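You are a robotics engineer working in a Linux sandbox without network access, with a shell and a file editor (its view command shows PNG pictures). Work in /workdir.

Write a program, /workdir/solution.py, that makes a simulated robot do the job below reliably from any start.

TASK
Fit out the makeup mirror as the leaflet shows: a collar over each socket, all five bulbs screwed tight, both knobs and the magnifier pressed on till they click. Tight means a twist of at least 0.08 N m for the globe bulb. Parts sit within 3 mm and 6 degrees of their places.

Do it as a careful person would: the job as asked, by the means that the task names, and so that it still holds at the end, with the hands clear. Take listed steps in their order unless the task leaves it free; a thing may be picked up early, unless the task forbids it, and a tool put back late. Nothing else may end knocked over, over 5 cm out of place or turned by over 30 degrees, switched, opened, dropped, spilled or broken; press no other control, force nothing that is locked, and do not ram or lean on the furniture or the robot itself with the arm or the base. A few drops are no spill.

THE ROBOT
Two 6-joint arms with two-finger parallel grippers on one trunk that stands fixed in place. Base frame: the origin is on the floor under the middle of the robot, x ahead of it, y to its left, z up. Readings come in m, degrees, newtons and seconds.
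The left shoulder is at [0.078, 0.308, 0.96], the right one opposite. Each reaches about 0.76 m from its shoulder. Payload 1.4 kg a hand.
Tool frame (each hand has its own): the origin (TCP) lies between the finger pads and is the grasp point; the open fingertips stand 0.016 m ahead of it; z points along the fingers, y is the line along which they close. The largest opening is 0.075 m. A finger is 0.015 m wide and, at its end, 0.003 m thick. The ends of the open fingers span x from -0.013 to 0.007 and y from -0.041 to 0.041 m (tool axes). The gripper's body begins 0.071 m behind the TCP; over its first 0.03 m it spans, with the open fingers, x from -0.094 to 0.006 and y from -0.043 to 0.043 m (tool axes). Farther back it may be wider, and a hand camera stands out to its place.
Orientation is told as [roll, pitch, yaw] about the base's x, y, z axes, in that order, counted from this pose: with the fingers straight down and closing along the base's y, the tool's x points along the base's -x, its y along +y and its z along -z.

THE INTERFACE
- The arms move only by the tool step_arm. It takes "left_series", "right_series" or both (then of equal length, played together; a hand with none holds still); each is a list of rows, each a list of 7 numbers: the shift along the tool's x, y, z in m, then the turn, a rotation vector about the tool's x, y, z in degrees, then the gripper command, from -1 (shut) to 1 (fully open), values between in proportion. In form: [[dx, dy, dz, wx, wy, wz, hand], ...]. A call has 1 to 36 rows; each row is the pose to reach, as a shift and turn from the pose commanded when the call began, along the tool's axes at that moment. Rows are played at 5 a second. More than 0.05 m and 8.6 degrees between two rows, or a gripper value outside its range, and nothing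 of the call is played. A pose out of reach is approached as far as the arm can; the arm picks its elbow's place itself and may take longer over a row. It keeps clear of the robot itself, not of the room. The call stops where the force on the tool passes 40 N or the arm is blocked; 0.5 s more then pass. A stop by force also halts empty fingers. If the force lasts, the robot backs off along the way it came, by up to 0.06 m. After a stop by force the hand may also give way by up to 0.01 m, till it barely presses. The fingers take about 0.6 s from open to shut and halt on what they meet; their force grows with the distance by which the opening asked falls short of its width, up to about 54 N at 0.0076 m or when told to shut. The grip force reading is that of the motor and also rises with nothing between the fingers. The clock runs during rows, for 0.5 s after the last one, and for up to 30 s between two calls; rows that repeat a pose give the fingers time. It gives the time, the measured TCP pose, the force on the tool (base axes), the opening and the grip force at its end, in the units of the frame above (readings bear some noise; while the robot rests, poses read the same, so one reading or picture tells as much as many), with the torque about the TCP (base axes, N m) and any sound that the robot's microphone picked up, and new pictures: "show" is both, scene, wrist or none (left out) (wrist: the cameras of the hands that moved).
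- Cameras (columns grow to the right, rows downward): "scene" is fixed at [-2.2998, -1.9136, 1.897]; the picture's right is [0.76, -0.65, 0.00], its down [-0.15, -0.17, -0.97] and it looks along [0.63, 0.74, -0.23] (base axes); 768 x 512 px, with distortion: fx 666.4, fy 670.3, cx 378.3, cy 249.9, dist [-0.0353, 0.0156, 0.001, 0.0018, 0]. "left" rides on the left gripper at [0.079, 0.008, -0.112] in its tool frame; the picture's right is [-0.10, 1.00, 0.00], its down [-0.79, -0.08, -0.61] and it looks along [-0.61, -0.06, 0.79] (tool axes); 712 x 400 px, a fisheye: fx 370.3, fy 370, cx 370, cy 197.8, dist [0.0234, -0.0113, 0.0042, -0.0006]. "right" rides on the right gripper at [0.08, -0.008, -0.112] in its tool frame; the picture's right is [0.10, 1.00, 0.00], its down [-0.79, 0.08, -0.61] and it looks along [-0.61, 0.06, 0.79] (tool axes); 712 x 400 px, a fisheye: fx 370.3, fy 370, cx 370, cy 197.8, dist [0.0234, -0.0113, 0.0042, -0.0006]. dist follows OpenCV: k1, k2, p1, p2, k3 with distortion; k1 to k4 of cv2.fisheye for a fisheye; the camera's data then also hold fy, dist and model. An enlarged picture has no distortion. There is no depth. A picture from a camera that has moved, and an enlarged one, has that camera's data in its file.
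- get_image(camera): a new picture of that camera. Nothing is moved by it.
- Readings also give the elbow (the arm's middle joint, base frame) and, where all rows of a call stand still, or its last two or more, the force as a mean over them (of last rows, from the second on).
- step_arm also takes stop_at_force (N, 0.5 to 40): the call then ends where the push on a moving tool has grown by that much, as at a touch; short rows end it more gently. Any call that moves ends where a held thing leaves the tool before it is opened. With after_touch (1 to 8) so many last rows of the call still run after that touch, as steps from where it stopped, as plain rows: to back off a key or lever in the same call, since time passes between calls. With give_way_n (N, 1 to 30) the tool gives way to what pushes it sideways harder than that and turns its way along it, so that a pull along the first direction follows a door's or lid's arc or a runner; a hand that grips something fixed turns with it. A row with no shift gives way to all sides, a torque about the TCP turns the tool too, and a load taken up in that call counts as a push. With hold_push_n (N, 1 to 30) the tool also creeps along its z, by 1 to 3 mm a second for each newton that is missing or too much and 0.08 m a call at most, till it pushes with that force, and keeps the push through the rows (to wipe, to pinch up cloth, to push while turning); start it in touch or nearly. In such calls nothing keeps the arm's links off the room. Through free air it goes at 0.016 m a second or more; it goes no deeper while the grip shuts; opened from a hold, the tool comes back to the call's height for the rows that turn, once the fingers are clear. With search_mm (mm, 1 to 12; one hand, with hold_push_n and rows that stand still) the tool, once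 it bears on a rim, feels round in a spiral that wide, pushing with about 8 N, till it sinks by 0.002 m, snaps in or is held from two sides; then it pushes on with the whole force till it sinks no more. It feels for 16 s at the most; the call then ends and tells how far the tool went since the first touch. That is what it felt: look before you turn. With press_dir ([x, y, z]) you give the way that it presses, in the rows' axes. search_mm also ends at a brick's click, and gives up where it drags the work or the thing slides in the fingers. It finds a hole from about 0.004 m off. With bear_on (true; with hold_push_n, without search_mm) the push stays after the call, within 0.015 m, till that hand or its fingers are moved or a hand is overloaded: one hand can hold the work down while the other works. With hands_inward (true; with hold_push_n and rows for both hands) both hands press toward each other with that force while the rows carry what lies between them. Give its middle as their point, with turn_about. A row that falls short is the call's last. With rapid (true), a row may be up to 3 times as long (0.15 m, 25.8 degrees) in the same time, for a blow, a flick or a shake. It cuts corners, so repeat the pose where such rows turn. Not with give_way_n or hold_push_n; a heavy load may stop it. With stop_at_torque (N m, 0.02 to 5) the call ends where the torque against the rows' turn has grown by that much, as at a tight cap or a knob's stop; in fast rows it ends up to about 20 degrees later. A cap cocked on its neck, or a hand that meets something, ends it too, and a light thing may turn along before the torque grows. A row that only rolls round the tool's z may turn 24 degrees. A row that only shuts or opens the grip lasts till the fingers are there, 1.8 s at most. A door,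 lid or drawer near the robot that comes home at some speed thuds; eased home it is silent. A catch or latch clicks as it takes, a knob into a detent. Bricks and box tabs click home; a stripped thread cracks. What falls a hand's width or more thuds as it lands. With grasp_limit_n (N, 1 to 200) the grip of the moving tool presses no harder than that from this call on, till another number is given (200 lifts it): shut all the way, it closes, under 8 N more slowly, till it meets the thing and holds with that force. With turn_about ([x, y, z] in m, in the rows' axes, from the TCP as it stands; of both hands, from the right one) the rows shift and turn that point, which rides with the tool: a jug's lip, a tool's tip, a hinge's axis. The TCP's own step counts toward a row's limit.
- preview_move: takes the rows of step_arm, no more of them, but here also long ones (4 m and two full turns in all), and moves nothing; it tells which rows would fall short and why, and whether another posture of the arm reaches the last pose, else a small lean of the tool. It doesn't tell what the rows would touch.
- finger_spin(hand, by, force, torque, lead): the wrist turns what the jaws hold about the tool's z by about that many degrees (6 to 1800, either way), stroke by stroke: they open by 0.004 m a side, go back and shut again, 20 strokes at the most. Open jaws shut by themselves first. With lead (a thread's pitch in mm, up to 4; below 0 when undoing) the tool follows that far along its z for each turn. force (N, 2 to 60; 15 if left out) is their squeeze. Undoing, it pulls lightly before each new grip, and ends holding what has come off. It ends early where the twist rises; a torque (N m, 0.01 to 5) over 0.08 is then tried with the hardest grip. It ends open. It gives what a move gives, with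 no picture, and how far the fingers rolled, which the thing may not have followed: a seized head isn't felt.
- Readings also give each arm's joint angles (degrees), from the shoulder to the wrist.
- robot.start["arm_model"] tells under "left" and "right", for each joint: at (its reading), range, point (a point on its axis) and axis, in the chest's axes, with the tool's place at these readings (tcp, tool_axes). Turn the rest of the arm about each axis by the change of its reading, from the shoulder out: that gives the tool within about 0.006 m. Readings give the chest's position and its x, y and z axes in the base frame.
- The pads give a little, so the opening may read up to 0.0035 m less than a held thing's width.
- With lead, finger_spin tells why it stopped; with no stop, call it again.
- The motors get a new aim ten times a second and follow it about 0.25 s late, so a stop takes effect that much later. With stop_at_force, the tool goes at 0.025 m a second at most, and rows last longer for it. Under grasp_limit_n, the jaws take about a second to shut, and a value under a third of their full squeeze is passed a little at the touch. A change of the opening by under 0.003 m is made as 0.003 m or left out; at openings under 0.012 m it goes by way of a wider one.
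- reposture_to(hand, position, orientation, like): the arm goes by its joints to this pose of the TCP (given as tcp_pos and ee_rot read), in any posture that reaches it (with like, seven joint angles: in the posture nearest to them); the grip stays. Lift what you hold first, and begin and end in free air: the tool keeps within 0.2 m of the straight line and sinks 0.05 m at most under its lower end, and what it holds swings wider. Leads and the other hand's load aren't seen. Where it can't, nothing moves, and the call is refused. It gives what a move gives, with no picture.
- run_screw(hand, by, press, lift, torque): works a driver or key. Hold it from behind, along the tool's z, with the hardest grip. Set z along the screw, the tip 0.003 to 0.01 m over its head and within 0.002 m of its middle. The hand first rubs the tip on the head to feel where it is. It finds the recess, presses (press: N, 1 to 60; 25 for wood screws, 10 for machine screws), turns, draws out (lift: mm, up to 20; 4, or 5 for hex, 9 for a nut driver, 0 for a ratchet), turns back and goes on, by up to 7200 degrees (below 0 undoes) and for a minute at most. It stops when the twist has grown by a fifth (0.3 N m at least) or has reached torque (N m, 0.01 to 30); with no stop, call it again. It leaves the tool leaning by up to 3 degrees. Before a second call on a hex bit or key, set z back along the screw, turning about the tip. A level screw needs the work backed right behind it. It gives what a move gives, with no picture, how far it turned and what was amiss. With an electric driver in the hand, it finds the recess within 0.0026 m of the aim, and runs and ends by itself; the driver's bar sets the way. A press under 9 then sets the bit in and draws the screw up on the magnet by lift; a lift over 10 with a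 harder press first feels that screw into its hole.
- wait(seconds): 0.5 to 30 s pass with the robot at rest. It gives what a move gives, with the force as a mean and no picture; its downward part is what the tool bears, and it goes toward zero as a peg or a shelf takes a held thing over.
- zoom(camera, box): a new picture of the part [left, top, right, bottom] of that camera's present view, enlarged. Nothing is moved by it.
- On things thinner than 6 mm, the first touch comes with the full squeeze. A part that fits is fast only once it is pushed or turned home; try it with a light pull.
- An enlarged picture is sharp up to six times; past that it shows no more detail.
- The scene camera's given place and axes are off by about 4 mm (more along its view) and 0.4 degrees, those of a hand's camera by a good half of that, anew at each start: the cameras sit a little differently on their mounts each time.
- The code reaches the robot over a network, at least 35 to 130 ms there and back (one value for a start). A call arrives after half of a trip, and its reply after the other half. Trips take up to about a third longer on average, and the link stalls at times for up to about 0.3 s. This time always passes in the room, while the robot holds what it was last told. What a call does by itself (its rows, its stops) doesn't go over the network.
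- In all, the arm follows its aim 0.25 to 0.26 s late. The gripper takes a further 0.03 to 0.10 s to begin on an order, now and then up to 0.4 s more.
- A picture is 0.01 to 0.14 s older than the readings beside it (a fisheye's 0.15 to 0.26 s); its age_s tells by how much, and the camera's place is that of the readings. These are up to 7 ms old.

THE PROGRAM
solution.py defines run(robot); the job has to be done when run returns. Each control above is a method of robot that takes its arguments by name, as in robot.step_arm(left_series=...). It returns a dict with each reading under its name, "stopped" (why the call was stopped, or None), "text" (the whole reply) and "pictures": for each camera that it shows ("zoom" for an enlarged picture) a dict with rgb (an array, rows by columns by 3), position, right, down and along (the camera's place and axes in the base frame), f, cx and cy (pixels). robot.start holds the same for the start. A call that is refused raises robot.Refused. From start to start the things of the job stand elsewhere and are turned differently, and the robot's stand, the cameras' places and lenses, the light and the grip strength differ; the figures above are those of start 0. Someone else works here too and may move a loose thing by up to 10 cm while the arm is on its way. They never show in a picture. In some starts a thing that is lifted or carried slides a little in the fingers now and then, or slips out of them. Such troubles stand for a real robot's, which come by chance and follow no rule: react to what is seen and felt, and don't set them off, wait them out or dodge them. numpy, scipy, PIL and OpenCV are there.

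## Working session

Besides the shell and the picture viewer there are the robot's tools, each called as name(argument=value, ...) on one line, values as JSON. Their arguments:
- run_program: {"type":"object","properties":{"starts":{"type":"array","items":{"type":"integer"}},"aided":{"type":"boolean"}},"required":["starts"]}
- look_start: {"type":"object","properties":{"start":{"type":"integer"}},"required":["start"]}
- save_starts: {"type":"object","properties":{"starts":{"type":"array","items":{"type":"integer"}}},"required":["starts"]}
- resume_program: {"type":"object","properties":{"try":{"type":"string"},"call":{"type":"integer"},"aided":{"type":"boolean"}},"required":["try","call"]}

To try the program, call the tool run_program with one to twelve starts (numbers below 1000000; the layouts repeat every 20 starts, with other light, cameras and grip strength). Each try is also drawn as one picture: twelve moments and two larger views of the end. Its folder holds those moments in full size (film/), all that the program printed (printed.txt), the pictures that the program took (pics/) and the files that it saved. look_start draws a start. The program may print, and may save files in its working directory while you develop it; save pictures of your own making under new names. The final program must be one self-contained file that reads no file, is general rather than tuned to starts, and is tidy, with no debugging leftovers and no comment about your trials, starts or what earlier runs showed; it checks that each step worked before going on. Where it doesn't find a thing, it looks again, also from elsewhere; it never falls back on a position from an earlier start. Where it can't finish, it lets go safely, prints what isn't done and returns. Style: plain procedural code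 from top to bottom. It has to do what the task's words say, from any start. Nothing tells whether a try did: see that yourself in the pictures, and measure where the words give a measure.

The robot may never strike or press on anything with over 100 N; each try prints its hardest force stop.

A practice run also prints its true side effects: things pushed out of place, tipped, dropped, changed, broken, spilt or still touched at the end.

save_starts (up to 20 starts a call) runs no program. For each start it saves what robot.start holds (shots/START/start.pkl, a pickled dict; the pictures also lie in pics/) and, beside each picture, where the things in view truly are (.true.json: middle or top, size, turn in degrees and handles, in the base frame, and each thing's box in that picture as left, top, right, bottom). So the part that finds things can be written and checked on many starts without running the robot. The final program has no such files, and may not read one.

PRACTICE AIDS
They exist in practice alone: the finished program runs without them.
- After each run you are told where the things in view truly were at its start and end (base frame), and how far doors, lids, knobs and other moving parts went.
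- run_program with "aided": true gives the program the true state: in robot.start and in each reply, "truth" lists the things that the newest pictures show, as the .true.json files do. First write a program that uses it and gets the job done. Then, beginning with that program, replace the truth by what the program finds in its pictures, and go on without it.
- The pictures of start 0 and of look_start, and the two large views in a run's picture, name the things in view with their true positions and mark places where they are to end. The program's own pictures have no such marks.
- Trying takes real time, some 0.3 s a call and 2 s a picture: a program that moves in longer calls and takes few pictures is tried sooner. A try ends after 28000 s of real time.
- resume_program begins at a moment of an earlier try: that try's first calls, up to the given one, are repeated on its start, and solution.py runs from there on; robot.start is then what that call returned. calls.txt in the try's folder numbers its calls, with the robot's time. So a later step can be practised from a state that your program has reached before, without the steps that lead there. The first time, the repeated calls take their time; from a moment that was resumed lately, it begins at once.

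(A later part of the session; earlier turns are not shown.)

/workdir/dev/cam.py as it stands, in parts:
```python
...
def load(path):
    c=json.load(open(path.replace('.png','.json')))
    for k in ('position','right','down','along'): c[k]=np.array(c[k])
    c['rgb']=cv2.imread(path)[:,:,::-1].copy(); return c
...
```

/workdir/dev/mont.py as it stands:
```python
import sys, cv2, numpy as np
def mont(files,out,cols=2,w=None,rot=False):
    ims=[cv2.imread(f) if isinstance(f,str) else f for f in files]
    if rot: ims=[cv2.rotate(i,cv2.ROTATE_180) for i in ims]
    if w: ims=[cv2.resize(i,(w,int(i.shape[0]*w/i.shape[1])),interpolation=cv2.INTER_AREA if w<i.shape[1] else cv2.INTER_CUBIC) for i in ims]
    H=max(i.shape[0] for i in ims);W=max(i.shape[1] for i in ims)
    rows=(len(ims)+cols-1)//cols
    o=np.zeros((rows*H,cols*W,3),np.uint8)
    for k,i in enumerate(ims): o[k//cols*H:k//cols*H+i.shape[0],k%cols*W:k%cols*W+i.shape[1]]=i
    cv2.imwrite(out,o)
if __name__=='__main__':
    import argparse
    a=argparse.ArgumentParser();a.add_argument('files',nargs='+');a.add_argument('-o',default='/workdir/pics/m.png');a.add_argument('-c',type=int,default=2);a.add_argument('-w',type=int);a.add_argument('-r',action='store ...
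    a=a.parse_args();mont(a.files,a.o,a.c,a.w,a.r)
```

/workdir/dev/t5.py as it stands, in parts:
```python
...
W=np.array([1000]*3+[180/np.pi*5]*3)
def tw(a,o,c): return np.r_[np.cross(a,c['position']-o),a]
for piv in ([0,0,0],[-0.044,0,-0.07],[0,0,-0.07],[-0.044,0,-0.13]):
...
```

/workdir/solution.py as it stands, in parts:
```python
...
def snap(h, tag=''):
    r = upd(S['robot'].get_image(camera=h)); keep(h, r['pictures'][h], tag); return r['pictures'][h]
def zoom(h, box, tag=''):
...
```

```bash
cd /workdir
mkdir -p dev/src; cat > dev/src/00_head.py <<'EOF'
"""Fit out the makeup mirror in the leaflet's order: magnifier, knobs, collars, bulbs.

The arms are soft and their readings are off, so every fine move is checked with a hand camera:
outlines of the known shapes are fitted to the picture, and a Kalman filter keeps the arms' pose
errors and the frame's place. The far sockets are out of reach, so the frame is drawn nearer for
the work and pushed back at the end. Lengths are in metres, in the base frame.
"""
import cv2
import numpy as np
from scipy.ndimage import map_coordinates
from scipy.spatial.transform import Rotation

MM = 0.001
DEG = np.pi / 180
UP = np.array([0.0, 0.0, 1.0])
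HANDS = ('left', 'right')
SIDE = {'left': 1, 'right': -1}

# The robot.
JOINTS = [0, 1, 3, 4, 5, 6]
STIFFNESS = np.array([80.0, 80.0, 80.0, 10.0, 10.0, 10.0])
FINGERS_DOWN = np.diag([-1.0, 1.0, -1.0])
FULL_OPENING = 0.075

# The frame in its own axes: origin under its middle, x towards the single far socket.
MAT_TOP = 0.748
SLAB_HALF = np.array([0.145, 0.125])
SLAB_TOP = 0.026
SLAB_BEVEL = 0.0065
SOCKET_TOP = 0.042
SOCKETS = {'near left': (-0.060, 0.098), 'far left': (0.050, 0.098), 'top': (0.117, 0.0),
           'far right': (0.050, -0.098), 'near right': (-0.060, -0.098)}
SHAFTS = {'left shaft': (-0.120, 0.040), 'right shaft': (-0.120, -0.040)}
SEATS = {**SOCKETS, **SHAFTS, 'ring': (-0.052, -0.030)}
RING_TOP = 0.0328

# Round shapes as (radius, height) corners of their convex profiles, from the foot up.
GLOBE_RADIUS = 0.021
GLOBE_HEIGHT = 0.039
PROFILES = {
    'socket': MM * np.array([(11, 0), (11, 15), (10, 16)]),
    'collar': MM * np.array([(18, 0), (19, 1), (19, 14), (18, 15)]),
    'magnifier': MM * np.array([(24, 0), (25, 1), (25, 15.5), (24.5, 16.5), (23.5, 17)]),
    'knob': MM * np.array([(11.5, 0), (12, 0.5), (12, 15.5), (11.3, 17.3), (9.5, 18)]),
    'bulb': np.array([(GLOBE_RADIUS * np.cos(a), GLOBE_HEIGHT + GLOBE_RADIUS * np.sin(a))
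                      for a in np.linspace(-85, 85, 24) * DEG]),
}

# Mixes of red, green and blue in which a thing stands out from what lies round it.
DARK = np.array([-1.0, -1.0, -1.0]) / 3
PALE = np.array([0.5, 0.0, 0.5])
BRASS = np.array([1.0, 0.0, -1.0])
PINK = np.array([1.0, -1.0, 0.0])
TINTS = {'socket': DARK, 'collar': BRASS, 'magnifier': PINK, 'knob': DARK, 'bulb': PALE}

state = {}


class GiveUp(Exception):
    """A step that could not be done."""


# ---------------------------------------------------------------- geometry

def turn(vector):
    return cv2.Rodrigues(np.asarray(vector, float))[0]


def turn_vector(matrix):
    return Rotation.from_matrix(matrix).as_rotvec()


def unit(vector):
    return vector / np.linalg.norm(vector, axis=-1, keepdims=True)


def flat(vector):
    return np.array([vector[0], vector[1], 0.0])


def circle(radius, height, angles):
    return np.stack([radius * np.cos(angles), radius * np.sin(angles), np.full(len(angles), height)], 1)


def placed(pose, points):
    """Points given in the axes of a pose (position, rotation matrix)."""
    return np.asarray(points) @ pose[1].T + pose[0]


def compose(outer, inner):
    return placed(outer, inner[0]), outer[1] @ inner[1]


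def inverse(pose):
    return -pose[1].T @ pose[0], pose[1].T


def shifted(pose, vector):
    return pose[0] + vector, pose[1]


def twisted(pose, twist, pivot):
    """The pose turned about the pivot by twist[3:] and shifted by twist[:3]."""
    rotation = turn(twist[3:])
    return pivot + rotation @ (pose[0] - pivot) + twist[:3], rotation @ pose[1]


EOF
cat > dev/src/10_arm.py <<'EOF'
# ---------------------------------------------------------------- the arms

def forward(hand, angles):
    """The tool's pose as it would be read at these joint angles, and its Jacobian."""
    model = state['robot'].start['arm_model'][hand]
    pose = (np.array(state['robot'].start['chest position']), np.eye(3))
    points, axes = [], []
    for joint, angle in zip(JOINTS, angles):
        point, axis = np.array(model['point'][joint]), unit(np.array(model['axis'][joint]))
        points.append(placed(pose, point))
        axes.append(pose[1] @ axis)
        rotation = turn(axis * (angle - model['at'][joint] * DEG))
        pose = compose(pose, (point - rotation @ point, rotation))
    tool_axes = Rotation.from_matrix(np.array(model['tool_axes']).T).as_matrix()
    tool = compose(pose, (np.array(model['tcp']), tool_axes))
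    return tool, np.vstack([np.cross(axes, tool[0] - np.array(points)).T, np.array(axes).T])


def arm_base(hand):
    start = state['robot'].start
    return flat(np.add(start['chest position'], start['arm_model'][hand]['point'][0]))


def bearing(hand, position):
    away = flat(position) - arm_base(hand)
    return np.arctan2(away[1], away[0])


def solve_arm(hand, pose):
    """Joint angles for a pose as read, and whether the arm takes it with room to spare."""
    angles = np.array([-SIDE[hand] * bearing(hand, pose[0]), 45 * DEG, 70 * DEG, 45 * DEG, 90 * DEG, 0.0])
    for _ in range(25):
        reached, jacobian = forward(hand, angles)
        miss = np.r_[pose[0] - reached[0], turn_vector(pose[1] @ reached[1].T)]
        if np.abs(miss).max() < 1e-5:
            break
        step = np.linalg.solve(jacobian.T @ jacobian + 1e-5 * np.eye(6), jacobian.T @ miss)
        angles = angles + step * min(1.0, 0.4 / np.abs(step).max())
        angles[2] = max(angles[2], 16 * DEG)
    low, high = np.array(state['robot'].start['arm_model'][hand]['range'])[JOINTS].T * DEG
    inside = (angles > low + 3 * DEG).all() and (angles < high - 3 * DEG).all()
    return angles, bool(inside and angles[2] > 30 * DEG and np.abs(miss).max() < 1e-3)


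def reading(hand, name):
    return np.array(state['readings'][f'{hand}_{name}'], float)


def read_pose(hand):
    rotation = Rotation.from_euler('xyz', reading(hand, 'ee_rot'), degrees=True).as_matrix()
    return reading(hand, 'tcp_pos'), rotation @ FINGERS_DOWN


def error_model(hand, pose):
    """How the filter's state moves the true tool away from a pose as read (a twist about the TCP).

    Each arm has 15 entries: joint offsets, a shift and a turn at the tool, and a shift of its base.
    """
    jacobian = forward(hand, solve_arm(hand, pose)[0])[1]
    matrix = np.zeros((6, 33))
    first = 15 * HANDS.index(hand)
    matrix[:, first:first + 15] = np.hstack([jacobian, np.kron(np.eye(2), pose[1]), np.eye(6, 3)])
    return matrix


def as_true(hand, pose):
    return twisted(pose, error_model(hand, pose) @ state['mean'], pose[0])


def as_read(hand, pose):
    guess = pose
    for _ in range(2):
        error = error_model(hand, guess) @ state['mean']
        guess = twisted(pose, -error, pose[0])
    return guess


def tool_pose(hand):
    """Where the tool truly is: the readings, corrected by the filter and by the latest picture."""
    pose = as_true(hand, read_pose(hand))
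    return twisted(pose, state['seen offset'][hand], pose[0])


def leaning(hand, position, lean, swing=0.0):
    """A tool pose whose fingers lean away from the arm's base, swung about the vertical."""
    return np.array(position, float), turn(UP * (bearing(hand, position) + swing)) @ turn([0, -lean, 0]) @ FINGERS_DOWN


def reachable(hand, pose):
    return solve_arm(hand, as_read(hand, pose))[1]


def loaded(hand, pose, force, point=None):
    """The command under which the springy arm, held at this pose, bears on a point with a force."""
    angles = solve_arm(hand, pose)[0]
    unloaded, jacobian = forward(hand, angles)
    lever = np.zeros(3) if point is None else point - pose[0]
    bent = forward(hand, angles + jacobian.T @ np.r_[force, np.cross(lever, force)] / STIFFNESS)[0]
    return pose[0] + bent[0] - unloaded[0], bent[1] @ unloaded[1].T @ pose[1]


def call(control, **arguments):
    reply = getattr(state['robot'], control)(**arguments)
    state['readings'].update(reply)
    return reply


def play(paths, pace=0.03, rest=1, **options):
    """Command each hand along its list of poses, at most `pace` a row, then let the arms settle."""
    rows = {hand: [] for hand in paths}
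    last = dict(state['command'])
    for goals in zip(*paths.values()):
        steps = {hand: np.r_[goal[0] - last[hand][0], turn_vector(goal[1] @ last[hand][1].T)]
                 for hand, goal in zip(paths, goals)}
        count = int(max(max(np.linalg.norm(s[:3]) / pace, np.linalg.norm(s[3:]) / (7 * DEG)) for s in steps.values())) + 1
        for hand, goal in zip(paths, goals):
            rows[hand] += [twisted(last[hand], steps[hand] * (i + 1) / count, last[hand][0]) for i in range(count)]
            last[hand] = goal
    for hand in paths:
        rows[hand] += rows[hand][-1:] * rest
    texts = []
    for first in range(0, len(rows[next(iter(paths))]), 36):
        series = {}
        for hand in paths:
            part = [compose(inverse(state['command'][hand]), pose) for pose in rows[hand][first:first + 36]]
            series[hand + '_series'] = [[*p.tolist(), *(turn_vector(r) / DEG).tolist(), state['jaws'][hand]] for p, r in part]
            state['command'][hand] = rows[hand][first:first + 36][-1]
        reply = call('step_arm', **series, **options)
        texts.append(reply['text'])
        trace(reply, paths)  #dbg
        if reply['stopped'] or 'out of reach' in reply['text']:
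            for hand in paths:
                state['command'][hand] = read_pose(hand)
            break
    return '\n'.join(texts)


def set_jaws(openings, squeeze=200):
    """Open each hand's jaws to a width; a width of zero shuts them with the given squeeze."""
    for hand, opening in openings.items():
        state['jaws'][hand] = float(min(1.0, 2 * opening / FULL_OPENING - 1))
    return play({hand: [state['command'][hand]] for hand in openings}, rest=3, grasp_limit_n=squeeze)


def travel(hand, goal, height):
    """Go to a true pose: up to the given height, across and down."""
    start, end = state['command'][hand], as_read(hand, goal)
    lift = height + end[0][2] - goal[0][2]
    path = []
    if np.linalg.norm(flat(end[0] - start[0])) > 0.02:
        path = [shifted(pose, UP * (lift - pose[0][2])) for pose in (start, end) if pose[0][2] < lift - 0.003]
    state['seen offset'][hand] = np.zeros(6)
    return play({hand: path + [end]})


def park(hand):
    position = arm_base(hand) + [0.27, 0.06 * SIDE[hand], MAT_TOP + 0.2]
    travel(hand, leaning(hand, position, 15 * DEG), MAT_TOP + 0.14)


EOF
cat > dev/src/20_see.py <<'EOF'
# ---------------------------------------------------------------- pictures

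def project(view, points):
    """Pixel places of points in the base frame."""
    picture, (position, axes) = view['picture'], view['camera']
    x, y, z = np.moveaxis((np.asarray(points) - position) @ axes, -1, 0)
    if picture.get('model') == 'fisheye':
        radius = np.hypot(x, y) + 1e-12
        angle = np.arctan2(radius, z)
        scale = angle * np.polyval([*picture['dist'][::-1], 1.0], np.minimum(angle, 1.4) ** 2) / radius
    else:
        scale = 1 / np.maximum(z, 1e-3)
    return np.stack([picture['cx'] + picture['f'] * scale * x,
                     picture['cy'] + picture.get('fy', picture['f']) * scale * y], -1)


def sample(image, pixels, order=1, outside=0.0):
    return map_coordinates(image, [pixels[..., 1], pixels[..., 0]], order=order, cval=outside)


def paint_hull(mask, view, points):
    hull = cv2.convexHull(np.clip(project(view, points), -4000, 4000).round().astype(np.int32))
    cv2.fillConvexPoly(mask, hull, 1)


def gripper_mask(view):
    """The pixels that the fingers and the gripper's body may cover."""
    mask = np.zeros(view['image'].shape[:2], np.uint8)
    half = float(reading(view['hand'], 'width')) / 2
    finger = MM * np.array([(-8, -3, 19), (9, -3, 19), (-8, 6, 19), (9, 6, 19), (9, -3, -75), (-94, -3, -71),
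                            (-94, 6, -71), (9, 25, -75), (-50, 25, -71), (12, 13, -20)])
    body = MM * np.array([(x, y, z) for x in (-94, 9) for y in (-55, 55) for z in (-85, -64)])
    for corners in (finger + [0, half, 0], (finger + [0, half, 0]) * [1, -1, 1], body):
        edges = corners[:, None, None] + np.linspace(0, 1, 5)[:, None] * (corners[None] - corners[:, None])[:, :, None]
        paint_hull(mask, view, placed(view['tool'], edges.reshape(-1, 3)))
    return mask


def take_view(hand, box=None):
    """A picture of a hand's camera, or an enlarged part of it, with the best known camera pose."""
    if box is None:
        picture = call('get_image', camera=hand)['pictures'][hand]
    else:
        picture = call('zoom', camera=hand, box=box)['pictures']['zoom']
    axes = Rotation.from_matrix(np.array([picture['right'], picture['down'], picture['along']]).T).as_matrix()
    mount = compose(inverse(read_pose(hand)), (np.array(picture['position']), axes))
    tool = tool_pose(hand)
    image = cv2.GaussianBlur(picture['rgb'].astype(np.float32), (0, 0), 0.7 if box is None else 1.2)
    view = {'hand': hand, 'picture': picture, 'image': image * state['balance'][hand], 'mount': mount,
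            'tool': tool, 'camera': compose(tool, mount), 'scale': picture['f'] / 370}
    view['gripper'] = gripper_mask(view)
    keep_view(view)  #dbg
    return view


def take_close_view(hand, point, radius):
    """An enlarged picture of a ball of this radius round a point."""
    wide = state['wide view'][hand]
    wide = dict(wide, camera=compose(tool_pose(hand), wide['mount']))
    half = min(wide['picture']['f'] * radius / np.linalg.norm(point - wide['camera'][0]), 190)
    middle = np.clip(project(wide, point), half, np.array(wide['image'].shape[1::-1]) - half)
    return take_view(hand, [int(v) for v in (*(middle - half), *(middle + half))])


# ---------------------------------------------------------------- fitting shapes to a picture

def solid(profile, grown=0.0):
    angles = np.linspace(0, 2 * np.pi, 64, endpoint=False)
    middle = profile[:, 1].mean()
    return np.vstack([circle(r + grown, z + grown * np.sign(z - middle), angles) for r, z in profile])


def silhouette(eye, profile, count):
    """Points on the outline of a round solid as seen from the eye, and the outline's directions."""
    points = solid(profile)
    along = unit(points.mean(0) - eye)
    right = unit(np.cross(along, [0.01, 0.02, 1.0]))
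    rays = points - eye
    plane = np.stack([rays @ right, rays @ np.cross(along, right)], 1) / (rays @ along)[:, None]
    order = cv2.convexHull((plane * 1e4).astype(np.float32), returnPoints=False)[:, 0]
    order = np.append(order, order[0])
    length = np.r_[0, np.cumsum(np.linalg.norm(np.diff(plane[order], axis=0), axis=1))]
    at = (np.arange(count) + 0.5) / count * length[-1]
    outline = np.stack([np.interp(at, length, points[order, k]) for k in range(3)], 1)
    return outline, unit(np.diff(points[order], axis=0))[np.searchsorted(length, at) - 1]


def edge(points, directions, tint, spread=1.0, hidden=None):
    """A piece of outline; seen from the camera the tint falls off towards the left of its direction."""
    return {'points': points, 'directions': directions, 'tint': tint, 'spread': spread, 'hidden': hidden}


def rim(radius, height, angles, tint, **options):
    """An arc that is seen from above, with the tint inside it."""
    return edge(circle(radius, height, angles), -circle(1.0, 0.0, angles + np.pi / 2), tint, **options)


def find_edge(view, pose, piece, reach):
    """Search across a piece of outline: its points in view, their normals and the edges' pixels."""
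    points = placed(pose, piece['points'])
    pixels = project(view, points)
    along = unit(project(view, points + 1e-4 * piece['directions'] @ pose[1].T) - pixels)
    normals = np.stack([along[:, 1], -along[:, 0]], 1)
    offsets = np.arange(-reach - 2, reach + 2.1, 0.5)
    lines = pixels[:, None] + offsets[:, None] * normals[:, None]
    hidden = np.zeros(view['image'].shape[:2], np.uint8) if piece['hidden'] is None else piece['hidden']
    shown = ~sample(hidden, lines, order=0, outside=1).any(1)
    values = sum(weight * sample(view['image'][..., k], lines) for k, weight in enumerate(piece['tint']) if weight)
    fall = values[:, :-4] - values[:, 4:]
    if piece.get('either way'):
        fall = np.abs(fall)
    best = np.clip((fall * (1 - 0.3 * (offsets[2:-2] / reach) ** 2)).argmax(1), 1, fall.shape[1] - 2)
    before, peak, after = (fall[np.arange(len(best)), best + k] for k in (-1, 0, 1))
    offset = offsets[best + 2] + 0.25 * np.clip((before - after) / np.minimum(before - 2 * peak + after, -1e-6), -2, 2)
    found = (peak > 5) & (np.abs(offset) < reach - 0.4)
    if piece['tint'] is DARK:
        offset = offset + 0.35
    return {'points': piece['points'][shown], 'normals': normals[shown], 'found': found[shown],
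            'pixels': (pixels + offset[:, None] * normals)[shown], 'spread': np.full(shown.sum(), piece['spread'])}


def fit(view, outline, pose, covariance, pivot, reaches):
    """Move a model, within a prior on its twist about the pivot, till its outline meets the edges.

    Returns the pose, its twist and covariance, and the numbers of edge points matched and in view.
    """
    prior = np.linalg.inv(covariance)
    twist, moved = np.zeros(6), pose
    for reach in reaches:
        pieces = [find_edge(view, moved, piece, reach) for piece in outline(view, moved)]
        seen = {key: np.concatenate([piece[key] for piece in pieces]) for key in pieces[0]}
        for _ in range(4):
            points = placed(moved, seen['points'])
            pixels = project(view, points)
            miss = ((seen['pixels'] - pixels) * seen['normals']).sum(1)
            slope = np.stack([((project(view, points + 1e-5 * axis) - pixels) * seen['normals']).sum(1) / 1e-5
                              for axis in np.eye(3)], 1)
            jacobian = np.hstack([slope, np.cross(points - pivot - twist[:3], slope)])
            spread = seen['spread'] * max(1.0, reach / 3)
            weight = seen['found'] / spread ** 2 / (1 + (miss / (0.6 * spread)) ** 2)
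            information = prior + jacobian.T @ (jacobian * weight[:, None])
            twist = twist + np.linalg.solve(information, jacobian.T @ (weight * miss) - prior @ twist)
            moved = twisted(pose, twist, pivot)
    matched = seen['found'] & (np.abs(miss) < seen['spread'] * np.sqrt(view['scale']))
    keep_fit(view, pixels, matched, miss)  #dbg
    return {'pose': moved, 'twist': twist, 'covariance': np.linalg.inv(information),
            'matched': int(matched.sum()), 'shown': len(matched)}


EOF
cat > dev/src/30_frame.py <<'EOF'
# ---------------------------------------------------------------- finding the frame

def frame_pose():
    x, y, yaw = state['mean'][30:]
    return np.array([x, y, MAT_TOP]), turn(UP * yaw)


def seat_point(seat, height, frame=None):
    return placed(frame or frame_pose(), [*SEATS[seat], height])


def frame_solids():
    """What stands on the frame: kind and foot point in the frame's axes."""
    solids = [('socket', [*SEATS[seat], SLAB_TOP]) for seat in SOCKETS if ('collar', seat) not in state['done']]
    solids += [(kind, [*SEATS[seat], SEATED[kind]]) for kind, seat in state['done']]
    return [(kind, np.array(foot)) for kind, foot in solids]


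def held_mask(view):
    mask = view['gripper'].copy()
    held = state['held'][view['hand']]
    if held:
        profile = np.vstack([PROFILES[held['kind']], [0.008, 0.0]])
        paint_hull(mask, view, placed(compose(view['tool'], held['pose']), solid(profile, 0.003)))
    return mask


def frame_outline(view, pose):
    """The frame's edges as this view shows them, each with a mask of what hides it."""
    eye = placed(inverse(pose), view['camera'][0])
    hidden = held_mask(view)
    pieces = []
    around = np.linspace(0, 2 * np.pi, 24, endpoint=False)
    for kind, foot in sorted(frame_solids(), key=lambda item: np.linalg.norm(item[1] + UP * PROFILES[item[0]][-1, 1] - eye)):
        if kind != 'bulb':
            points, directions = silhouette(eye - foot, PROFILES[kind], 36)
            pieces.append(edge(points + foot, directions, TINTS[kind], 1.0 if kind == 'socket' else 2.5, hidden))
        if kind == 'collar':
            top = rim(0.011, SOCKET_TOP - MM, around, -BRASS, spread=1.5, hidden=hidden)
            pieces.append(dict(top, points=top['points'] + flat(foot)))
        hidden = hidden.copy()
        paint_hull(hidden, view, placed(pose, solid(PROFILES[kind], MM) + foot))
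    if ('magnifier', 'ring') not in state['done']:
        centre = flat(SEATS['ring'])
        facing = np.arctan2(*(eye - centre)[1::-1])
        for piece in (rim(0.0287, RING_TOP, facing + np.pi + np.linspace(-1.2, 1.2, 20), DARK, hidden=hidden),
                      rim(0.0262, RING_TOP, facing + np.linspace(-0.9, 0.9, 16), -DARK, hidden=hidden)):
            pieces.append(dict(piece, points=piece['points'] + centre))
    for axis, sign in ((0, 1), (0, -1), (1, 1), (1, -1)):
        outward = sign * np.eye(3)[axis]
        along = np.cross(outward, UP)
        near = eye @ outward > SLAB_HALF[axis]
        core = outward * (SLAB_HALF[axis] - SLAB_BEVEL) + UP * (SLAB_BEVEL if near else SLAB_TOP - SLAB_BEVEL)
        line = core + SLAB_BEVEL * unit(np.cross(eye - core, along))
        points = line + np.linspace(-1, 1, 30)[:, None] * (SLAB_HALF[1 - axis] - 0.015) * along
        pieces.append(edge(points, np.tile(along, (30, 1)), PALE, 4.0 if near else 1.5, hidden))
    return pieces


def guess_frame(view, covariance):
    """A coarse search for the frame: its white top against what lies beside it and stands on it."""
    pairs = []
    for axis, sign in ((0, 1), (0, -1), (1, 1), (1, -1)):
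        outward = sign * np.eye(3)[axis]
        near = placed(inverse(frame_pose()), view['camera'][0]) @ outward > SLAB_HALF[axis]
        for share in np.linspace(-0.9, 0.9, 8):
            border = outward * SLAB_HALF[axis] + np.cross(outward, UP) * share * SLAB_HALF[1 - axis]
            pairs.append((border - 0.008 * outward + UP * SLAB_TOP, border + 0.008 * outward + UP * SLAB_TOP * (not near)))
    for kind, foot in frame_solids():
        radius = PROFILES[kind][:, 0].max()
        if kind in ('socket', 'collar', 'knob'):
            pairs += [(foot + way * (radius + 0.007), foot + way * radius / 2 + UP * 0.008)
                      for way in circle(1.0, 0.0, np.linspace(0, 2 * np.pi, 8, endpoint=False))]
    points = placed(frame_pose(), pairs) - view['tool'][0]
    whiteness = cv2.GaussianBlur(np.log(view['image'].min(2) + 10), (0, 0), 1.5)
    hidden = held_mask(view)
    random = np.random.default_rng(0)
    best = np.zeros((1, 6))
    for count, shrink in ((12000, 1.0), (3000, 0.25), (2000, 0.1), (2000, 0.04)):
        twists = best[random.integers(len(best), size=count)] + shrink * random.multivariate_normal(np.zeros(6), covariance, count)
        turned = np.einsum('nij,pkj->npki', Rotation.from_rotvec(twists[:, 3:]).as_matrix(), points, optimize=True)
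        pixels = project(view, turned + twists[:, None, None, :3] + view['tool'][0])
        values = sample(whiteness, pixels, order=0)
        contrast = np.clip(values[..., 0] - values[..., 1], -0.1, 0.5)
        score = np.where(sample(hidden, pixels, order=0, outside=1).any(2), 0.2, contrast).sum(1)
        score -= 0.1 * np.einsum('ni,ij,nj->n', twists, np.linalg.inv(covariance), twists)
        best = twists[np.argsort(-score)[:15]]
    return best[0]


def loosen_frame(shift, angle):
    """Allow for the frame having moved by about so much."""
    state['covariance'][30:, 30:] += np.diag([shift, shift, angle]) ** 2


def match_frame(view):
    """Fit the frame to a view, and correct the filter and the view's camera pose by it."""
    hand, pivot, frame = view['hand'], view['tool'][0], frame_pose()
    model = -error_model(hand, read_pose(hand))
    model[:, 30:] = np.array([[1, 0, 0, 0, 0, 0], [0, 1, 0, 0, 0, 0], [*np.cross(UP, pivot - frame[0]), 0, 0, 1]]).T
    play_noise = np.diag([1.2 * MM] * 3 + [0.2 * DEG] * 3) ** 2
    for shift, angle in ((2 * MM, 0.7 * DEG), (0.015, 5 * DEG), (0.06, 12 * DEG)):
        slack = model[:, 30:] @ np.diag([shift, shift, angle]) ** 2 @ model[:, 30:].T
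        covariance = model @ state['covariance'] @ model.T + play_noise + slack
        start = guess_frame(view, covariance) if np.trace(covariance[:3, :3]) > (6 * MM) ** 2 else np.zeros(6)
        result = fit(view, frame_outline, twisted(frame, start, pivot), covariance, pivot, (10, 6, 4, 3, 2))
        note('frame fit', hand, shift, result['matched'], result['shown'])  #dbg
        if result['matched'] > max(60, 0.55 * result['shown']):
            break
    else:
        return False
    found = result['pose']
    twist = np.r_[placed(found, placed(inverse(frame), pivot)) - pivot, turn_vector(found[1] @ frame[1].T)]
    twist -= state['seen offset'][hand]
    noise = result['covariance'] + play_noise
    if twist @ np.linalg.solve(model @ state['covariance'] @ model.T + noise, twist) > 30:
        loosen_frame(0.05, 10 * DEG)
    gain = state['covariance'] @ model.T @ np.linalg.inv(model @ state['covariance'] @ model.T + noise)
    state['mean'] = state['mean'] + gain @ twist
    state['covariance'] = state['covariance'] - gain @ model @ state['covariance']
    view['tool'] = compose(compose(frame_pose(), inverse(found)), view['tool'])
    view['camera'] = compose(view['tool'], view['mount'])
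    expected = as_true(hand, read_pose(hand))
    state['seen offset'][hand] = np.r_[view['tool'][0] - expected[0], turn_vector(view['tool'][1] @ expected[1].T)]
    note('  twist', twist[:3] / MM, twist[3:] / DEG, 'offset', state['seen offset'][hand][:3] / MM, 'frame', state['mean'][30:32], state['mean'][32] / DEG)  #dbg
    return True


def look(hand):
    """A picture of the hand's camera; where it shows the frame, the tool's true pose is taken from it."""
    view = state['wide view'][hand] = take_view(hand)
    view['located'] = match_frame(view)
    return view


EOF
cat > dev/src/90_dbg.py <<'EOF'
import pickle, time, traceback
np.set_printoptions(precision=4, suppress=True, linewidth=220)
DBG = {'file': None, 'views': [], 'n': 0, 'calls': 0}
def fmt(a):
    if isinstance(a, np.ndarray) and a.dtype.kind == 'f':
        return '[' + ' '.join(('%.4f' if np.abs(a).max() < 1 and np.abs(a).max() > 0.3 else '%.1f' if np.abs(a).max() > 2 else '%.3f') % v for v in a.ravel()) + ']'
    if isinstance(a, (float, np.floating)): return '%.4g' % a
    return str(a)
def note(*a):
    if DBG['file'] is None: DBG['file'] = open('dbg.txt', 'w')
    print('%6.1f' % state['readings']['t'], *[fmt(x) for x in a], file=DBG['file'], flush=True)
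def trace(reply, paths):
    extra = [l for l in reply['text'].split('\n') if not l.startswith(('left_', 'right_', 'chest', 't:', 'left joints', 'right joints'))]
    if extra: note('   !!', extra)
    for h in paths:
        note('      .', h[0], reading(h, 'tcp_pos'), 'err', (read_pose(h)[0] - state['command'][h][0]) / MM, 'rot', reading(h, 'ee_rot'), 'F', reading(h, 'contact_force'), 'T', reading(h, 'wrist_torque'), 'w %.1f' % (reading(h, 'width') / MM), 'g %.0f' % reading(h, 'grip_force'))
def keep_view(view):
    DBG['n'] += 1; view['n'] = DBG['n']; view['marks'] = []
    snap = {k: v for k, v in state.items() if k not in ('robot', 'wide view', 'readings')}
    snap['readings'] = {k: v for k, v in state['readings'].items() if k not in ('pictures', 'arm_model')}
    DBG['views'].append({'n': DBG['n'], 'hand': view['hand'], 'picture': dict(view['picture'], rgb=cv2.imencode('.png', view['picture']['rgb'])[1]), 'state': pickle.dumps(snap), 'marks': view['marks']})
    note('view', DBG['n'], view['hand'], 'zoom' if view['scale'] > 1.1 else '')
def keep_fit(view, pixels, matched, miss):
    view.setdefault('marks', []).append((pixels, matched, miss))
def truth(name):
    return [t for t in state['readings'].get('truth', []) if name in t['name']]
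def dump():
    pickle.dump({'start': {k: v for k, v in state['robot'].start.items() if k != 'pictures'}, 'views': DBG['views']}, open('views.pkl', 'wb'))
EOF
cat > dev/src/40_start.py <<'EOF'
SEATED = {'magnifier': 0.027, 'knob': 0.027, 'collar': SLAB_TOP, 'bulb': 0.030}


def begin(robot):
    arm_errors = np.r_[np.array([0.7, 0.7, 0.7, 2.5, 2.0, 2.5]) * DEG, [2.5 * MM] * 3, [0.4 * DEG] * 3, [8 * MM] * 3]
    state.clear()
    state.update({'robot': robot, 'readings': dict(robot.start), 'done': [], 'wide view': {},
                  'jaws': {hand: 1.0 for hand in HANDS}, 'held': {hand: None for hand in HANDS},
                  'balance': {hand: np.ones(3, np.float32) for hand in HANDS},
                  'seen offset': {hand: np.zeros(6) for hand in HANDS},
                  'mean': np.r_[np.zeros(30), 0.64, 0.0, 0.0],
                  'covariance': np.diag(np.r_[arm_errors, arm_errors, 0.03, 0.03, 5 * DEG]) ** 2})
    state['command'] = {hand: read_pose(hand) for hand in HANDS}


EOF
cat > dev/build.sh <<'EOF'
#!/bin/bash
# usage: build.sh mainfile
cd /workdir; cat dev/src/[0-8]*.py dev/src/90_dbg.py dev/$1 > solution.py; cat dev/src/[0-8]*.py dev/src/90_dbg.py > dev/lib.py; python3 -m py_compile solution.py
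EOF
chmod +x dev/build.sh; echo > dev/empty.py; dev/build.sh empty.py
cat > dev/t9.py <<'EOF'
import pickle,sys,time,os
os.chdir('/tmp')
from lib import *
import lib
from mont import mont
class Fake:
    def get_image(s,camera): return dict(s.l['r'],pictures={camera:s.l['pic']})
ims=[]
for run,st in (('008_start3',3),('008_start4',4),('008_start0',0)):
    r=Fake(); r.start=pickle.load(open(f'/workdir/shots/{st}/start.pkl','rb')); begin(r)
    for l in pickle.load(open(f'/workdir/runs/{run}/log.pkl','rb')):
        if 'model' not in l['pic']: continue
        r.l=l; state['seen offset'][l['hand']]=np.zeros(6); t=time.time(); v=look(l['hand']); note('time',time.time()-t)
EOF
cd dev; python3 t9.py; grep -v view /tmp/dbg.txt | paste - - - | cut -c1-220 | head -32
```

```text
   2.6 frame fit left 0.002 229 229	   2.6   twist [0.9 -8.4 -7.1] [-1.4 3.3 2.1] offset [-0.3526 -0.2601 0.3083] frame [0.6535 -0.0003] 1.098	   2.6 time 1.229
   4.5 frame fit left 0.002 210 213	   4.5   twist [0.849 -0.254 1.695] [-0.104 -0.086 0.216] offset [-0.2793 0.1752 -0.4236] frame [0.6550 -0.0001] 1.274	   4.5 time 0.9593
   6.3 frame fit left 0.002 221 224	   6.3   twist [-2.8 -3.2 2.2] [-0.085 -0.021 -0.112] offset [0.9340 0.5351 -0.9133] frame [0.6524 -0.0053] 0.05786	   6.3 time 0.1124
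   7.9 frame fit left 0.002 213 213	   7.9   twist [0.841 1.224 1.781] [-0.075 -0.008 0.160] offset [-0.507 -0.584 -1.041] frame [0.6525 -0.0041] 0.2648	   7.9 time 0.1058
   9.6 frame fit left 0.002 227 229	   9.6   twist [1.127 1.746 1.198] [-0.145 -0.036 0.210] offset [-0.7189 -0.9458 -0.6875] frame [0.6525 -0.0029] 0.4875	   9.6 time 0.09869
  11.9 frame fit left 0.002 243 243	  11.9   twist [-1.393 -0.159 1.075] [0.103 -0.035 -0.057] offset [0.9365 0.2031 -0.8311] frame [0.6524 -0.0038] 0.3934	  11.9 time 0.1241
  14.6 frame fit left 0.002 213 214	  14.6   twist [-2.2 1.4 0.4] [-0.156 0.239 0.211] offset [0.6124 -0.3510 -0.2954] frame [0.6533 -0.0020] 0.3739	  14.6 time 0.2858
  17.7 frame fit left 0.002 177 177	  17.7   twist [-0.6869 -0.0961 -0.0606] [0.015 0.091 -0.133] offset [0.3589 0.0440 0.0884] frame [0.6532 -0.0022] 0.3757	  17.7 time 0.1108
  20.4 frame fit left 0.002 81 81	  20.4   twist [-1.258 -0.141 -0.392] [0.045 0.063 -0.226] offset [0.6615 0.0234 0.3121] frame [0.6534 -0.0017] 0.5065	  20.4 time 0.1033
  22.1 frame fit left 0.002 62 62	  22.1   twist [-0.5302 0.6303 -0.8168] [-0.011 0.095 -0.076] offset [0.4029 -0.5569 0.6948] frame [0.6533 -0.0016] 0.5083	  22.1 time 0.08334
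  24.1 frame fit left 0.002 287 288	  24.1   twist [-0.4526 -0.9222 0.2488] [-0.024 0.024 -0.112] offset [0.4375 0.7632 -0.1295] frame [0.6530 -0.0015] 0.5106	  24.1 time 0.09825
  28.1 frame fit left 0.002 209 221	  28.1   twist [2.2 0.3 -0.3] [0.046 -0.025 0.069] offset [-0.9700 -0.1172 0.2080] frame [0.6525 -0.0015] 0.3707	  28.1 time 0.09903
  32.4 frame fit left 0.002 173 175	  32.4   twist [0.3306 -0.2747 0.1438] [0.033 0.154 -0.011] offset [-0.207 0.213 -0.189] frame [0.6525 -0.0015] 0.3716	  32.4 time 0.09004
  38.8 frame fit right 0.002 229 229	  38.8   twist [-7.6 -7.3 -5.5] [-1.2 2.3 1.8] offset [-0.0937 -0.2452 0.5172] frame [0.6534 -0.0022] 0.4749	  38.8 time 1.021
  40.8 frame fit right 0.002 205 205	  40.8   twist [1.196 -1.358 1.195] [0.062 -0.036 -0.180] offset [-0.3311 0.2890 -0.3424] frame [0.6533 -0.0032] 0.2796	  40.8 time 0.1013
  42.5 frame fit right 0.002 213 213	  42.5   twist [-0.768 1.875 0.780] [0.121 -0.076 0.187] offset [0.2236 -0.6557 -0.2920] frame [0.6540 -0.0021] 0.4954	  42.5 time 0.09951
  44.1 frame fit right 0.002 209 209	  44.1   twist [0.684 -1.300 0.352] [-0.029 -0.097 0.026] offset [-0.4331 0.6090 -0.2103] frame [0.6535 -0.0028] 0.3918	  44.1 time 0.09255
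  45.8 frame fit right 0.002 212 214	  45.8   twist [1.7 -2.6 0.8] [-0.051 -0.153 -0.234] offset [-1.111 1.327 -0.414] frame [0.6527 -0.0037] 0.2022	  45.8 time 0.08526
  48.1 frame fit right 0.002 199 199	  48.1   twist [-0.144 0.889 1.210] [0.094 0.076 -0.130] offset [0.1094 -0.6013 -0.9819] frame [0.6527 -0.0036] 0.1912	  48.1 time 0.0913
  50.8 frame fit right 0.002 244 244	  50.8   twist [-2.8 0.9 -0.5] [0.5902 0.1085 0.0230] offset [0.7849 -0.2410 0.3963] frame [0.6524 -0.0047] 0.1736	  50.8 time 0.09463
  53.9 frame fit right 0.002 205 205	  53.9   twist [-1.183 0.672 -0.157] [-0.021 0.120 0.239] offset [0.6294 -0.3957 0.2269] frame [0.6524 -0.0044] 0.1809	  53.9 time 0.09413
  56.5 frame fit right 0.002 93 93	  56.5   twist [-1.5 -2.1 -1.3] [-0.163 0.104 0.138] offset [0.964 1.718 1.118] frame [0.6522 -0.0047] 0.1469	  56.5 time 0.07812
  58.2 frame fit right 0.002 76 76	  58.2   twist [-1.531 0.126 -0.666] [0.008 0.043 0.043] offset [1.273 -0.134 0.565] frame [0.6520 -0.0048] 0.1355	  58.2 time 0.07237
  60.2 frame fit right 0.002 286 286	  60.2   twist [0.456 1.282 0.446] [0.180 -0.018 0.041] offset [-0.2907 -0.9708 -0.2097] frame [0.6518 -0.0050] 0.1151	  60.2 time 0.07902
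  63.6 frame fit right 0.002 212 212	  63.6   twist [1.6 -2.5 -2.0] [-0.3252 0.1704 0.0030] offset [-0.850 1.965 1.738] frame [0.6515 -0.0053] 0.1158	  63.6 time 0.08927
  67.7 frame fit right 0.002 129 135	  67.7   twist [0.8 -2.6 -2.3] [-0.5221 0.3797 0.0248] offset [-0.477 1.762 1.991] frame [0.6510 -0.0057] 0.08353	  67.7 time 1.181
  71.5 frame fit right 0.002 71 87	  71.5   twist [0.2 -2.7 -2.1] [-0.4989 0.3418 0.0361] offset [0.1 2.1 1.6] frame [0.6506 -0.0058] 0.0402	  71.5 time 0.7912
   2.4 frame fit left 0.002 235 235	   2.4   twist [13.1 -31.1 -1.8] [0.687 0.157 -1.646] offset [-0.7103 -0.1923 -0.3641] frame [0.6521 -0.0316] -0.4084	   2.4 time 1.02
   4.2 frame fit left 0.002 203 203	   4.2   twist [-0.596 -1.009 1.570] [0.051 -0.187 0.210] offset [0.1877 0.1738 -0.4495] frame [0.6515 -0.0335] -0.6505	   4.2 time 1.005
   5.9 frame fit left 0.002 197 197	   5.9   twist [-2.8 -3.3 1.6] [-0.090 -0.068 -0.174] offset [1.029 0.541 -0.733] frame [0.6479 -0.0387] -1.974	   5.9 time 0.1262
   7.3 frame fit left 0.002 248 248	   7.3   twist [-0.172 1.242 0.779] [-0.070 0.028 0.117] offset [0.0632 -0.5274 -0.4502] frame [0.6481 -0.0373] -1.698	   7.3 time 0.1203
   8.8 frame fit left 0.002 260 265	   8.8   twist [0.103 1.205 0.793] [-0.114 0.006 0.247] offset [-0.0700 -0.6363 -0.4637] frame [0.6480 -0.0363] -1.526	   8.8 time 0.1179
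```

```bash
cd /workdir; ls dev dev/src
cat > dev/m_drag.py <<'EOF'
def run(robot):
    begin(robot)
    try:
        for hand in HANDS:
            for p, lean, swing in (([0.42, 0.10, 0.93], 20, 0), ([0.48, 0.05, 0.87], 20, -35), ([0.46, 0.08, 0.87], 15, 35)):
                travel(hand, leaning(hand, np.array(p) * [1, SIDE[hand], 1], lean * DEG, swing * DEG * SIDE[hand]), 0.87)
                look(hand)
            park(hand)
        handles = {'left': 'near left', 'right': 'near right'}
        lean = 30 * DEG
        goal = {}
        for hand in HANDS:
            set_jaws({hand: 0.05})
            g = leaning(hand, seat_point(handles[hand], SLAB_TOP), lean)
            goal[hand] = g = shifted(g, UP * 0.003 - g[1] @ [0, 0, 0.016])
            note(hand, 'reach', reachable(hand, g), reachable(hand, shifted(g, UP * 0.03)))
            travel(hand, shifted(g, UP * 0.03), 0.86)
            v = look(hand)
            miss = g[0] + UP * 0.03 - v['tool'][0]; note('miss', miss / MM)
            play({hand: [shifted(state['command'][hand], miss - UP * 0.03)]}, pace=0.008)
            v = look(hand); note('miss', (g[0] - v['tool'][0]) / MM)
        set_jaws({h: 0 for h in HANDS}, 40)
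        for k in range(4):
            f = np.array([-3.5, 0, -1])
            if k == 0: base = {h: read_pose(h) for h in HANDS}
            play({h: [loaded(h, shifted(base[h], [-0.0425 * (k + 1), 0, 0]), f, base[h][0] + [-0.0425 * (k + 1), 0, 0] + base[h][1] @ [0, 0, 0.01])] for h in HANDS}, pace=0.008)
            note([(h, (read_pose(h)[0] - base[h][0]) / MM) for h in HANDS], truth('frame'))
            loosen_frame(0.04, 3 * DEG); look('left')
        play({h: [read_pose(h)] for h in HANDS})
        set_jaws({h: 0.05 for h in HANDS})
        play({h: [shifted(state['command'][h], UP * 0.06)] for h in HANDS})
        look('left'); look('right')
    except Exception:
        note(traceback.format_exc())
    dump()
EOF
dev/build.sh m_drag.py
```

```text
dev:
ba.pkl
base.py
build.sh
cam.py
empty.py
geo.py
kin.py
lib.py
mont.py
src
t1.py
t2.py
t3.py
t4.py
t5.py
t6.py
t7.py
t8.py
t9.py

dev/src:
00_head.py
10_arm.py
20_see.py
30_frame.py
40_start.py
90_dbg.py
```

run_program(starts=[1], aided=true)

```text
start 1: the program ran to its end; ended at 59 s after 38 calls; force stops 0; side effects: none; picture: runs/011_start1/film.png
truly, at the start (base frame, m): makeup mirror frame middle [0.64, -0.01, 0.769], turned -90.0 degrees; bulb collar middle [0.475, 0.17, 0.755], turned -90.0 degrees; bulb collar middle [0.475, 0.24, 0.755], turned -90.0 degrees; bulb collar middle [0.545, 0.24, 0.755], turned -90.0 degrees; bulb collar middle [0.475, 0.31, 0.755], turned -90.0 degrees; bulb collar middle [0.545, 0.17, 0.755], turned -90.0 degrees; globe bulb middle [0.478, -0.196, 0.784], turned -90.0 degrees; globe bulb middle [0.478, -0.26, 0.784], turned -90.0 degrees; globe bulb middle [0.478, -0.324, 0.784], turned -90.0 degrees; globe bulb middle [0.542,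 -0.228, 0.784], turned -90.0 degrees; globe bulb middle [0.542, -0.292, 0.784], turned -90.0 degrees; dimmer knob middle [0.475, -0.395, 0.757], turned -90.0 degrees; dimmer knob middle [0.535, -0.395, 0.757], turned -90.0 degrees; round magnifier middle [0.55, 0.32, 0.757], turned -90.0 degrees; bulb holder middle [0.51, -0.26, 0.758], turned -90.0 degrees
truly, at the end (base frame, m): makeup mirror frame middle [0.475, -0.011, 0.769], turned -90.0 degrees; bulb collar middle [0.475, 0.17, 0.755], turned -90.0 degrees; bulb collar middle [0.475, 0.24, 0.755], turned -90.0 degrees; bulb collar middle [0.545, 0.24, 0.755], turned -90.0 degrees; bulb collar middle [0.475, 0.31, 0.755], turned -90.0 degrees; bulb collar middle [0.545, 0.17, 0.755], turned -90.0 degrees; globe bulb middle [0.478, -0.196, 0.784], turned -90.0 degrees; globe bulb middle [0.478, -0.26, 0.784], turned -90.0 degrees; globe bulb middle [0.478, -0.324, 0.784], turned -90.0 degrees; globe bulb middle [0.542, -0.228, 0.784], turned -90.0 degrees; globe bulb middle [0.542, -0.292, 0.784], turned -90.0 degrees; dimmer knob middle [0.475, -0.395, 0.757], turned -90.0 degrees; dimmer knob middle [0.535, -0.395, 0.757], turned -90.0 degrees; round magnifier middle [0.55, 0.32, 0.757], turned -90.0 degrees; bulb holder middle [0.51, -0.26, 0.758], turned -90.0 degrees; blue felt board middle [0.615, -0.01, 0.744], turned -90.0 degrees
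```

```bash
cd /workdir; R=$(ls -d runs/* | tail -1); echo $R; grep -v " view " $R/dbg.txt | tail -n +28 | cut -c1-210
```

```text
runs/011_start1
  33.1 frame fit left 0.002 199 204
  33.1   twist [-0.2115 -0.4018 -0.5785] [0.119 -0.073 0.038] offset [0.1283 0.3183 0.4196] frame [0.6491 -0.0168] -0.8943
  33.1 miss [1.814 0.012 -1.454]
  34.8       . r [0.3307 -0.3579 0.9451] err [4.7 -1.2 -2.3] rot [2.3 -14.0 -15.0] F [2.000 -0.400 0.600] T [-0.010 0.000 -0.010] w 50.2 g 0
  34.8 right reach True True
  38.4       . r [0.5749 -0.1161 0.8292] err [1.1 -1.5 9.2] rot [2.8 -29.7 16.5] F [0.100 0.200 -0.100] T [-0.010 0.030 -0.080] w 50.2 g 0
  38.4 frame fit right 0.002 214 237
  38.4   twist [0.2 2.3 0.3] [0.106 0.149 0.110] offset [0.2051 -0.6743 -0.1776] frame [0.6503 -0.0158] -0.5925
  38.4 miss [-2.6 3.1 -8.9]
  40.3       . r [0.5740 -0.1133 0.7898] err [2.8 -1.8 8.8] rot [2.8 -29.6 16.7] F [-0.500 -1.100 1.300] T [0.010 0.080 0.010] w 50.2 g 0
  40.3 frame fit right 0.002 160 186
  40.3   twist [-0.4161 0.5871 0.1034] [-0.045 0.029 0.062] offset [0.2914 -0.3968 -0.0828] frame [0.6504 -0.0156] -0.5648
  40.3 miss [-2.1 0.1 0.4]
  42.8       . l [0.5730 0.0946 0.7847] err [2.5 -0.5 7.8] rot [0.9 -27.0 -24.9] F [-0.7 1.1 2.7] T [0.060 0.040 0.010] w 21.8 g 33
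  42.8       . r [0.5739 -0.1109 0.7896] err [2.7 0.6 8.6] rot [3.1 -29.7 16.9] F [-1.5 -0.6 3.0] T [0.080 0.060 0.030] w 21.5 g 33
  45.3       . l [0.5345 0.0947 0.7845] err [34.3 -3.6 16.1] rot [1.2 -27.6 -25.0] F [6.8 -0.3 1.3] T [0.000 -0.080 0.010] w 21.5 g 33
  45.3       . r [0.5355 -0.1100 0.7891] err [34.7 4.2 16.9] rot [3.4 -30.3 16.2] F [6.5 0.5 0.8] T [0.090 -0.020 -0.070] w 21.5 g 32
  45.3 [('left', array([-38.5,   0.1,  -0.2])), ('right', array([-38.4,   0.9,  -0.5]))] [{'name': 'makeup mirror frame', 'centre': [0.604, -0.01, 0.769], 'size': [0.25, 0.29, 0.042], 'yaw': -90.0, 'tilt': 0, '
  45.3 frame fit left 0.002 202 215
  45.3   twist [-38.4 -0.7 -0.8] [-0.047 0.277 -0.078] offset [-0.0083 -0.0115 0.8341] frame [0.6120 -0.0164] -0.6457
  48.2       . l [0.4908 0.0954 0.7842] err [33.0 -4.2 14.9] rot [1.2 -27.4 -24.9] F [5.7 -0.7 1.1] T [0.100 -0.030 0.040] w 21.5 g 32
  48.2       . r [0.4915 -0.1103 0.7888] err [33.2 5.1 15.6] rot [3.3 -30.1 16.3] F [6.2 1.2 1.1] T [0.020 -0.030 -0.110] w 21.5 g 32
  48.2 [('left', array([-82.2,   0.8,  -0.5])), ('right', array([-82.4,   0.6,  -0.8]))] [{'name': 'makeup mirror frame', 'centre': [0.56, -0.01, 0.769], 'size': [0.25, 0.29, 0.042], 'yaw': -90.0, 'tilt': 0, 'f
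  48.2 frame fit left 0.002 196 213
  48.2   twist [-44.1 0.1 -0.6] [-0.036 0.298 0.072] offset [-0.0005 -0.0432 0.4968] frame [0.5680 -0.0162] -0.5664
  51.0       . l [0.4478 0.0953 0.7842] err [32.1 -5.5 13.8] rot [1.2 -27.3 -25.0] F [3.7 1.2 0.8] T [-0.020 -0.090 -0.020] w 21.8 g 32
  51.0       . r [0.4484 -0.1111 0.7887] err [32.3 5.5 14.5] rot [3.4 -29.7 16.3] F [4.3 0.8 1.5] T [0.030 -0.090 -0.160] w 21.5 g 33
  51.0 [('left', array([-125.2,    0.7,   -0.5])), ('right', array([-125.5,   -0.2,   -0.9]))] [{'name': 'makeup mirror frame', 'centre': [0.517, -0.011, 0.769], 'size': [0.25, 0.29, 0.042], 'yaw': -90.0, 'tilt
  51.0 frame fit left 0.002 197 214
  51.0   twist [-43.1 -1.1 -0.6] [-0.0812 0.3035 -0.0230] offset [-0.0165 -0.0454 0.5204] frame [0.5249 -0.0173] -0.5784
  54.1       . l [0.4070 0.0956 0.7843] err [33.1 -6.5 12.9] rot [1.4 -27.3 -25.0] F [5.6 -0.6 1.1] T [-0.020 -0.090 0.030] w 21.8 g 32
  54.1       . r [0.4070 -0.1115 0.7884] err [32.8 6.4 13.2] rot [3.3 -29.6 16.4] F [5.1 1.1 0.4] T [0.020 0.070 -0.080] w 21.5 g 32
  54.1 [('left', array([-166. ,    1. ,   -0.4])), ('right', array([-166.9,   -0.6,   -1.2]))] [{'name': 'makeup mirror frame', 'centre': [0.476, -0.011, 0.769], 'size': [0.25, 0.29, 0.042], 'yaw': -90.0, 'tilt
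  54.1 frame fit left 0.002 196 213
  54.1   twist [-41.2 -0.1 -0.4] [-0.084 0.246 -0.021] offset [-0.005 -0.039 0.281] frame [0.4836 -0.0174] -0.5896
  56.2       . l [0.4087 0.0962 0.7845] err [1.700 0.600 0.200] rot [1.6 -27.5 -24.8] F [1.100 -0.600 -0.300] T [0.110 -0.050 -0.020] w 21.5 g 32
  56.2       . r [0.4081 -0.1114 0.7887] err [1.100 0.100 0.300] rot [3.2 -30.2 16.1] F [-0.1000 0.5000 -0.3000] T [0.080 -0.040 -0.030] w 21.5 g 32
  57.8       . l [0.4084 0.0957 0.7846] err [1.400 0.100 0.300] rot [1.6 -27.5 -25.0] F [0.9000 0.0000 -0.6000] T [0.000 0.020 0.020] w 49.5 g 0
  57.8       . r [0.4071 -0.1076 0.7894] err [0.1 3.9 1.0] rot [4.5 -30.1 16.2] F [-0.9000 -0.6000 0.8000] T [0.060 0.010 0.030] w 50.5 g 0
  59.1       . l [0.4063 0.0980 0.8375] err [-0.7 2.4 -6.8] rot [1.8 -26.8 -25.0] F [-1.100 0.000 -1.200] T [0.010 -0.070 0.010] w 49.5 g 0
  59.1       . r [0.4032 -0.1112 0.8414] err [-3.8 0.3 -7.0] rot [3.9 -28.8 16.3] F [-0.600 -0.100 -1.100] T [0.030 0.000 0.010] w 50.5 g 0
  59.1 frame fit left 0.002 228 243
  59.1   twist [2.2 0.6 0.5] [-0.109 -0.040 0.279] offset [-1.101 -0.297 -0.323] frame [0.4851 -0.0167] -0.4217
  59.1 frame fit right 0.002 217 219
  59.1   twist [2.0 0.9 -0.0] [-0.026 0.101 -0.238] offset [-0.8088 -0.3490 -0.0354] frame [0.4857 -0.0167] -0.4597
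```

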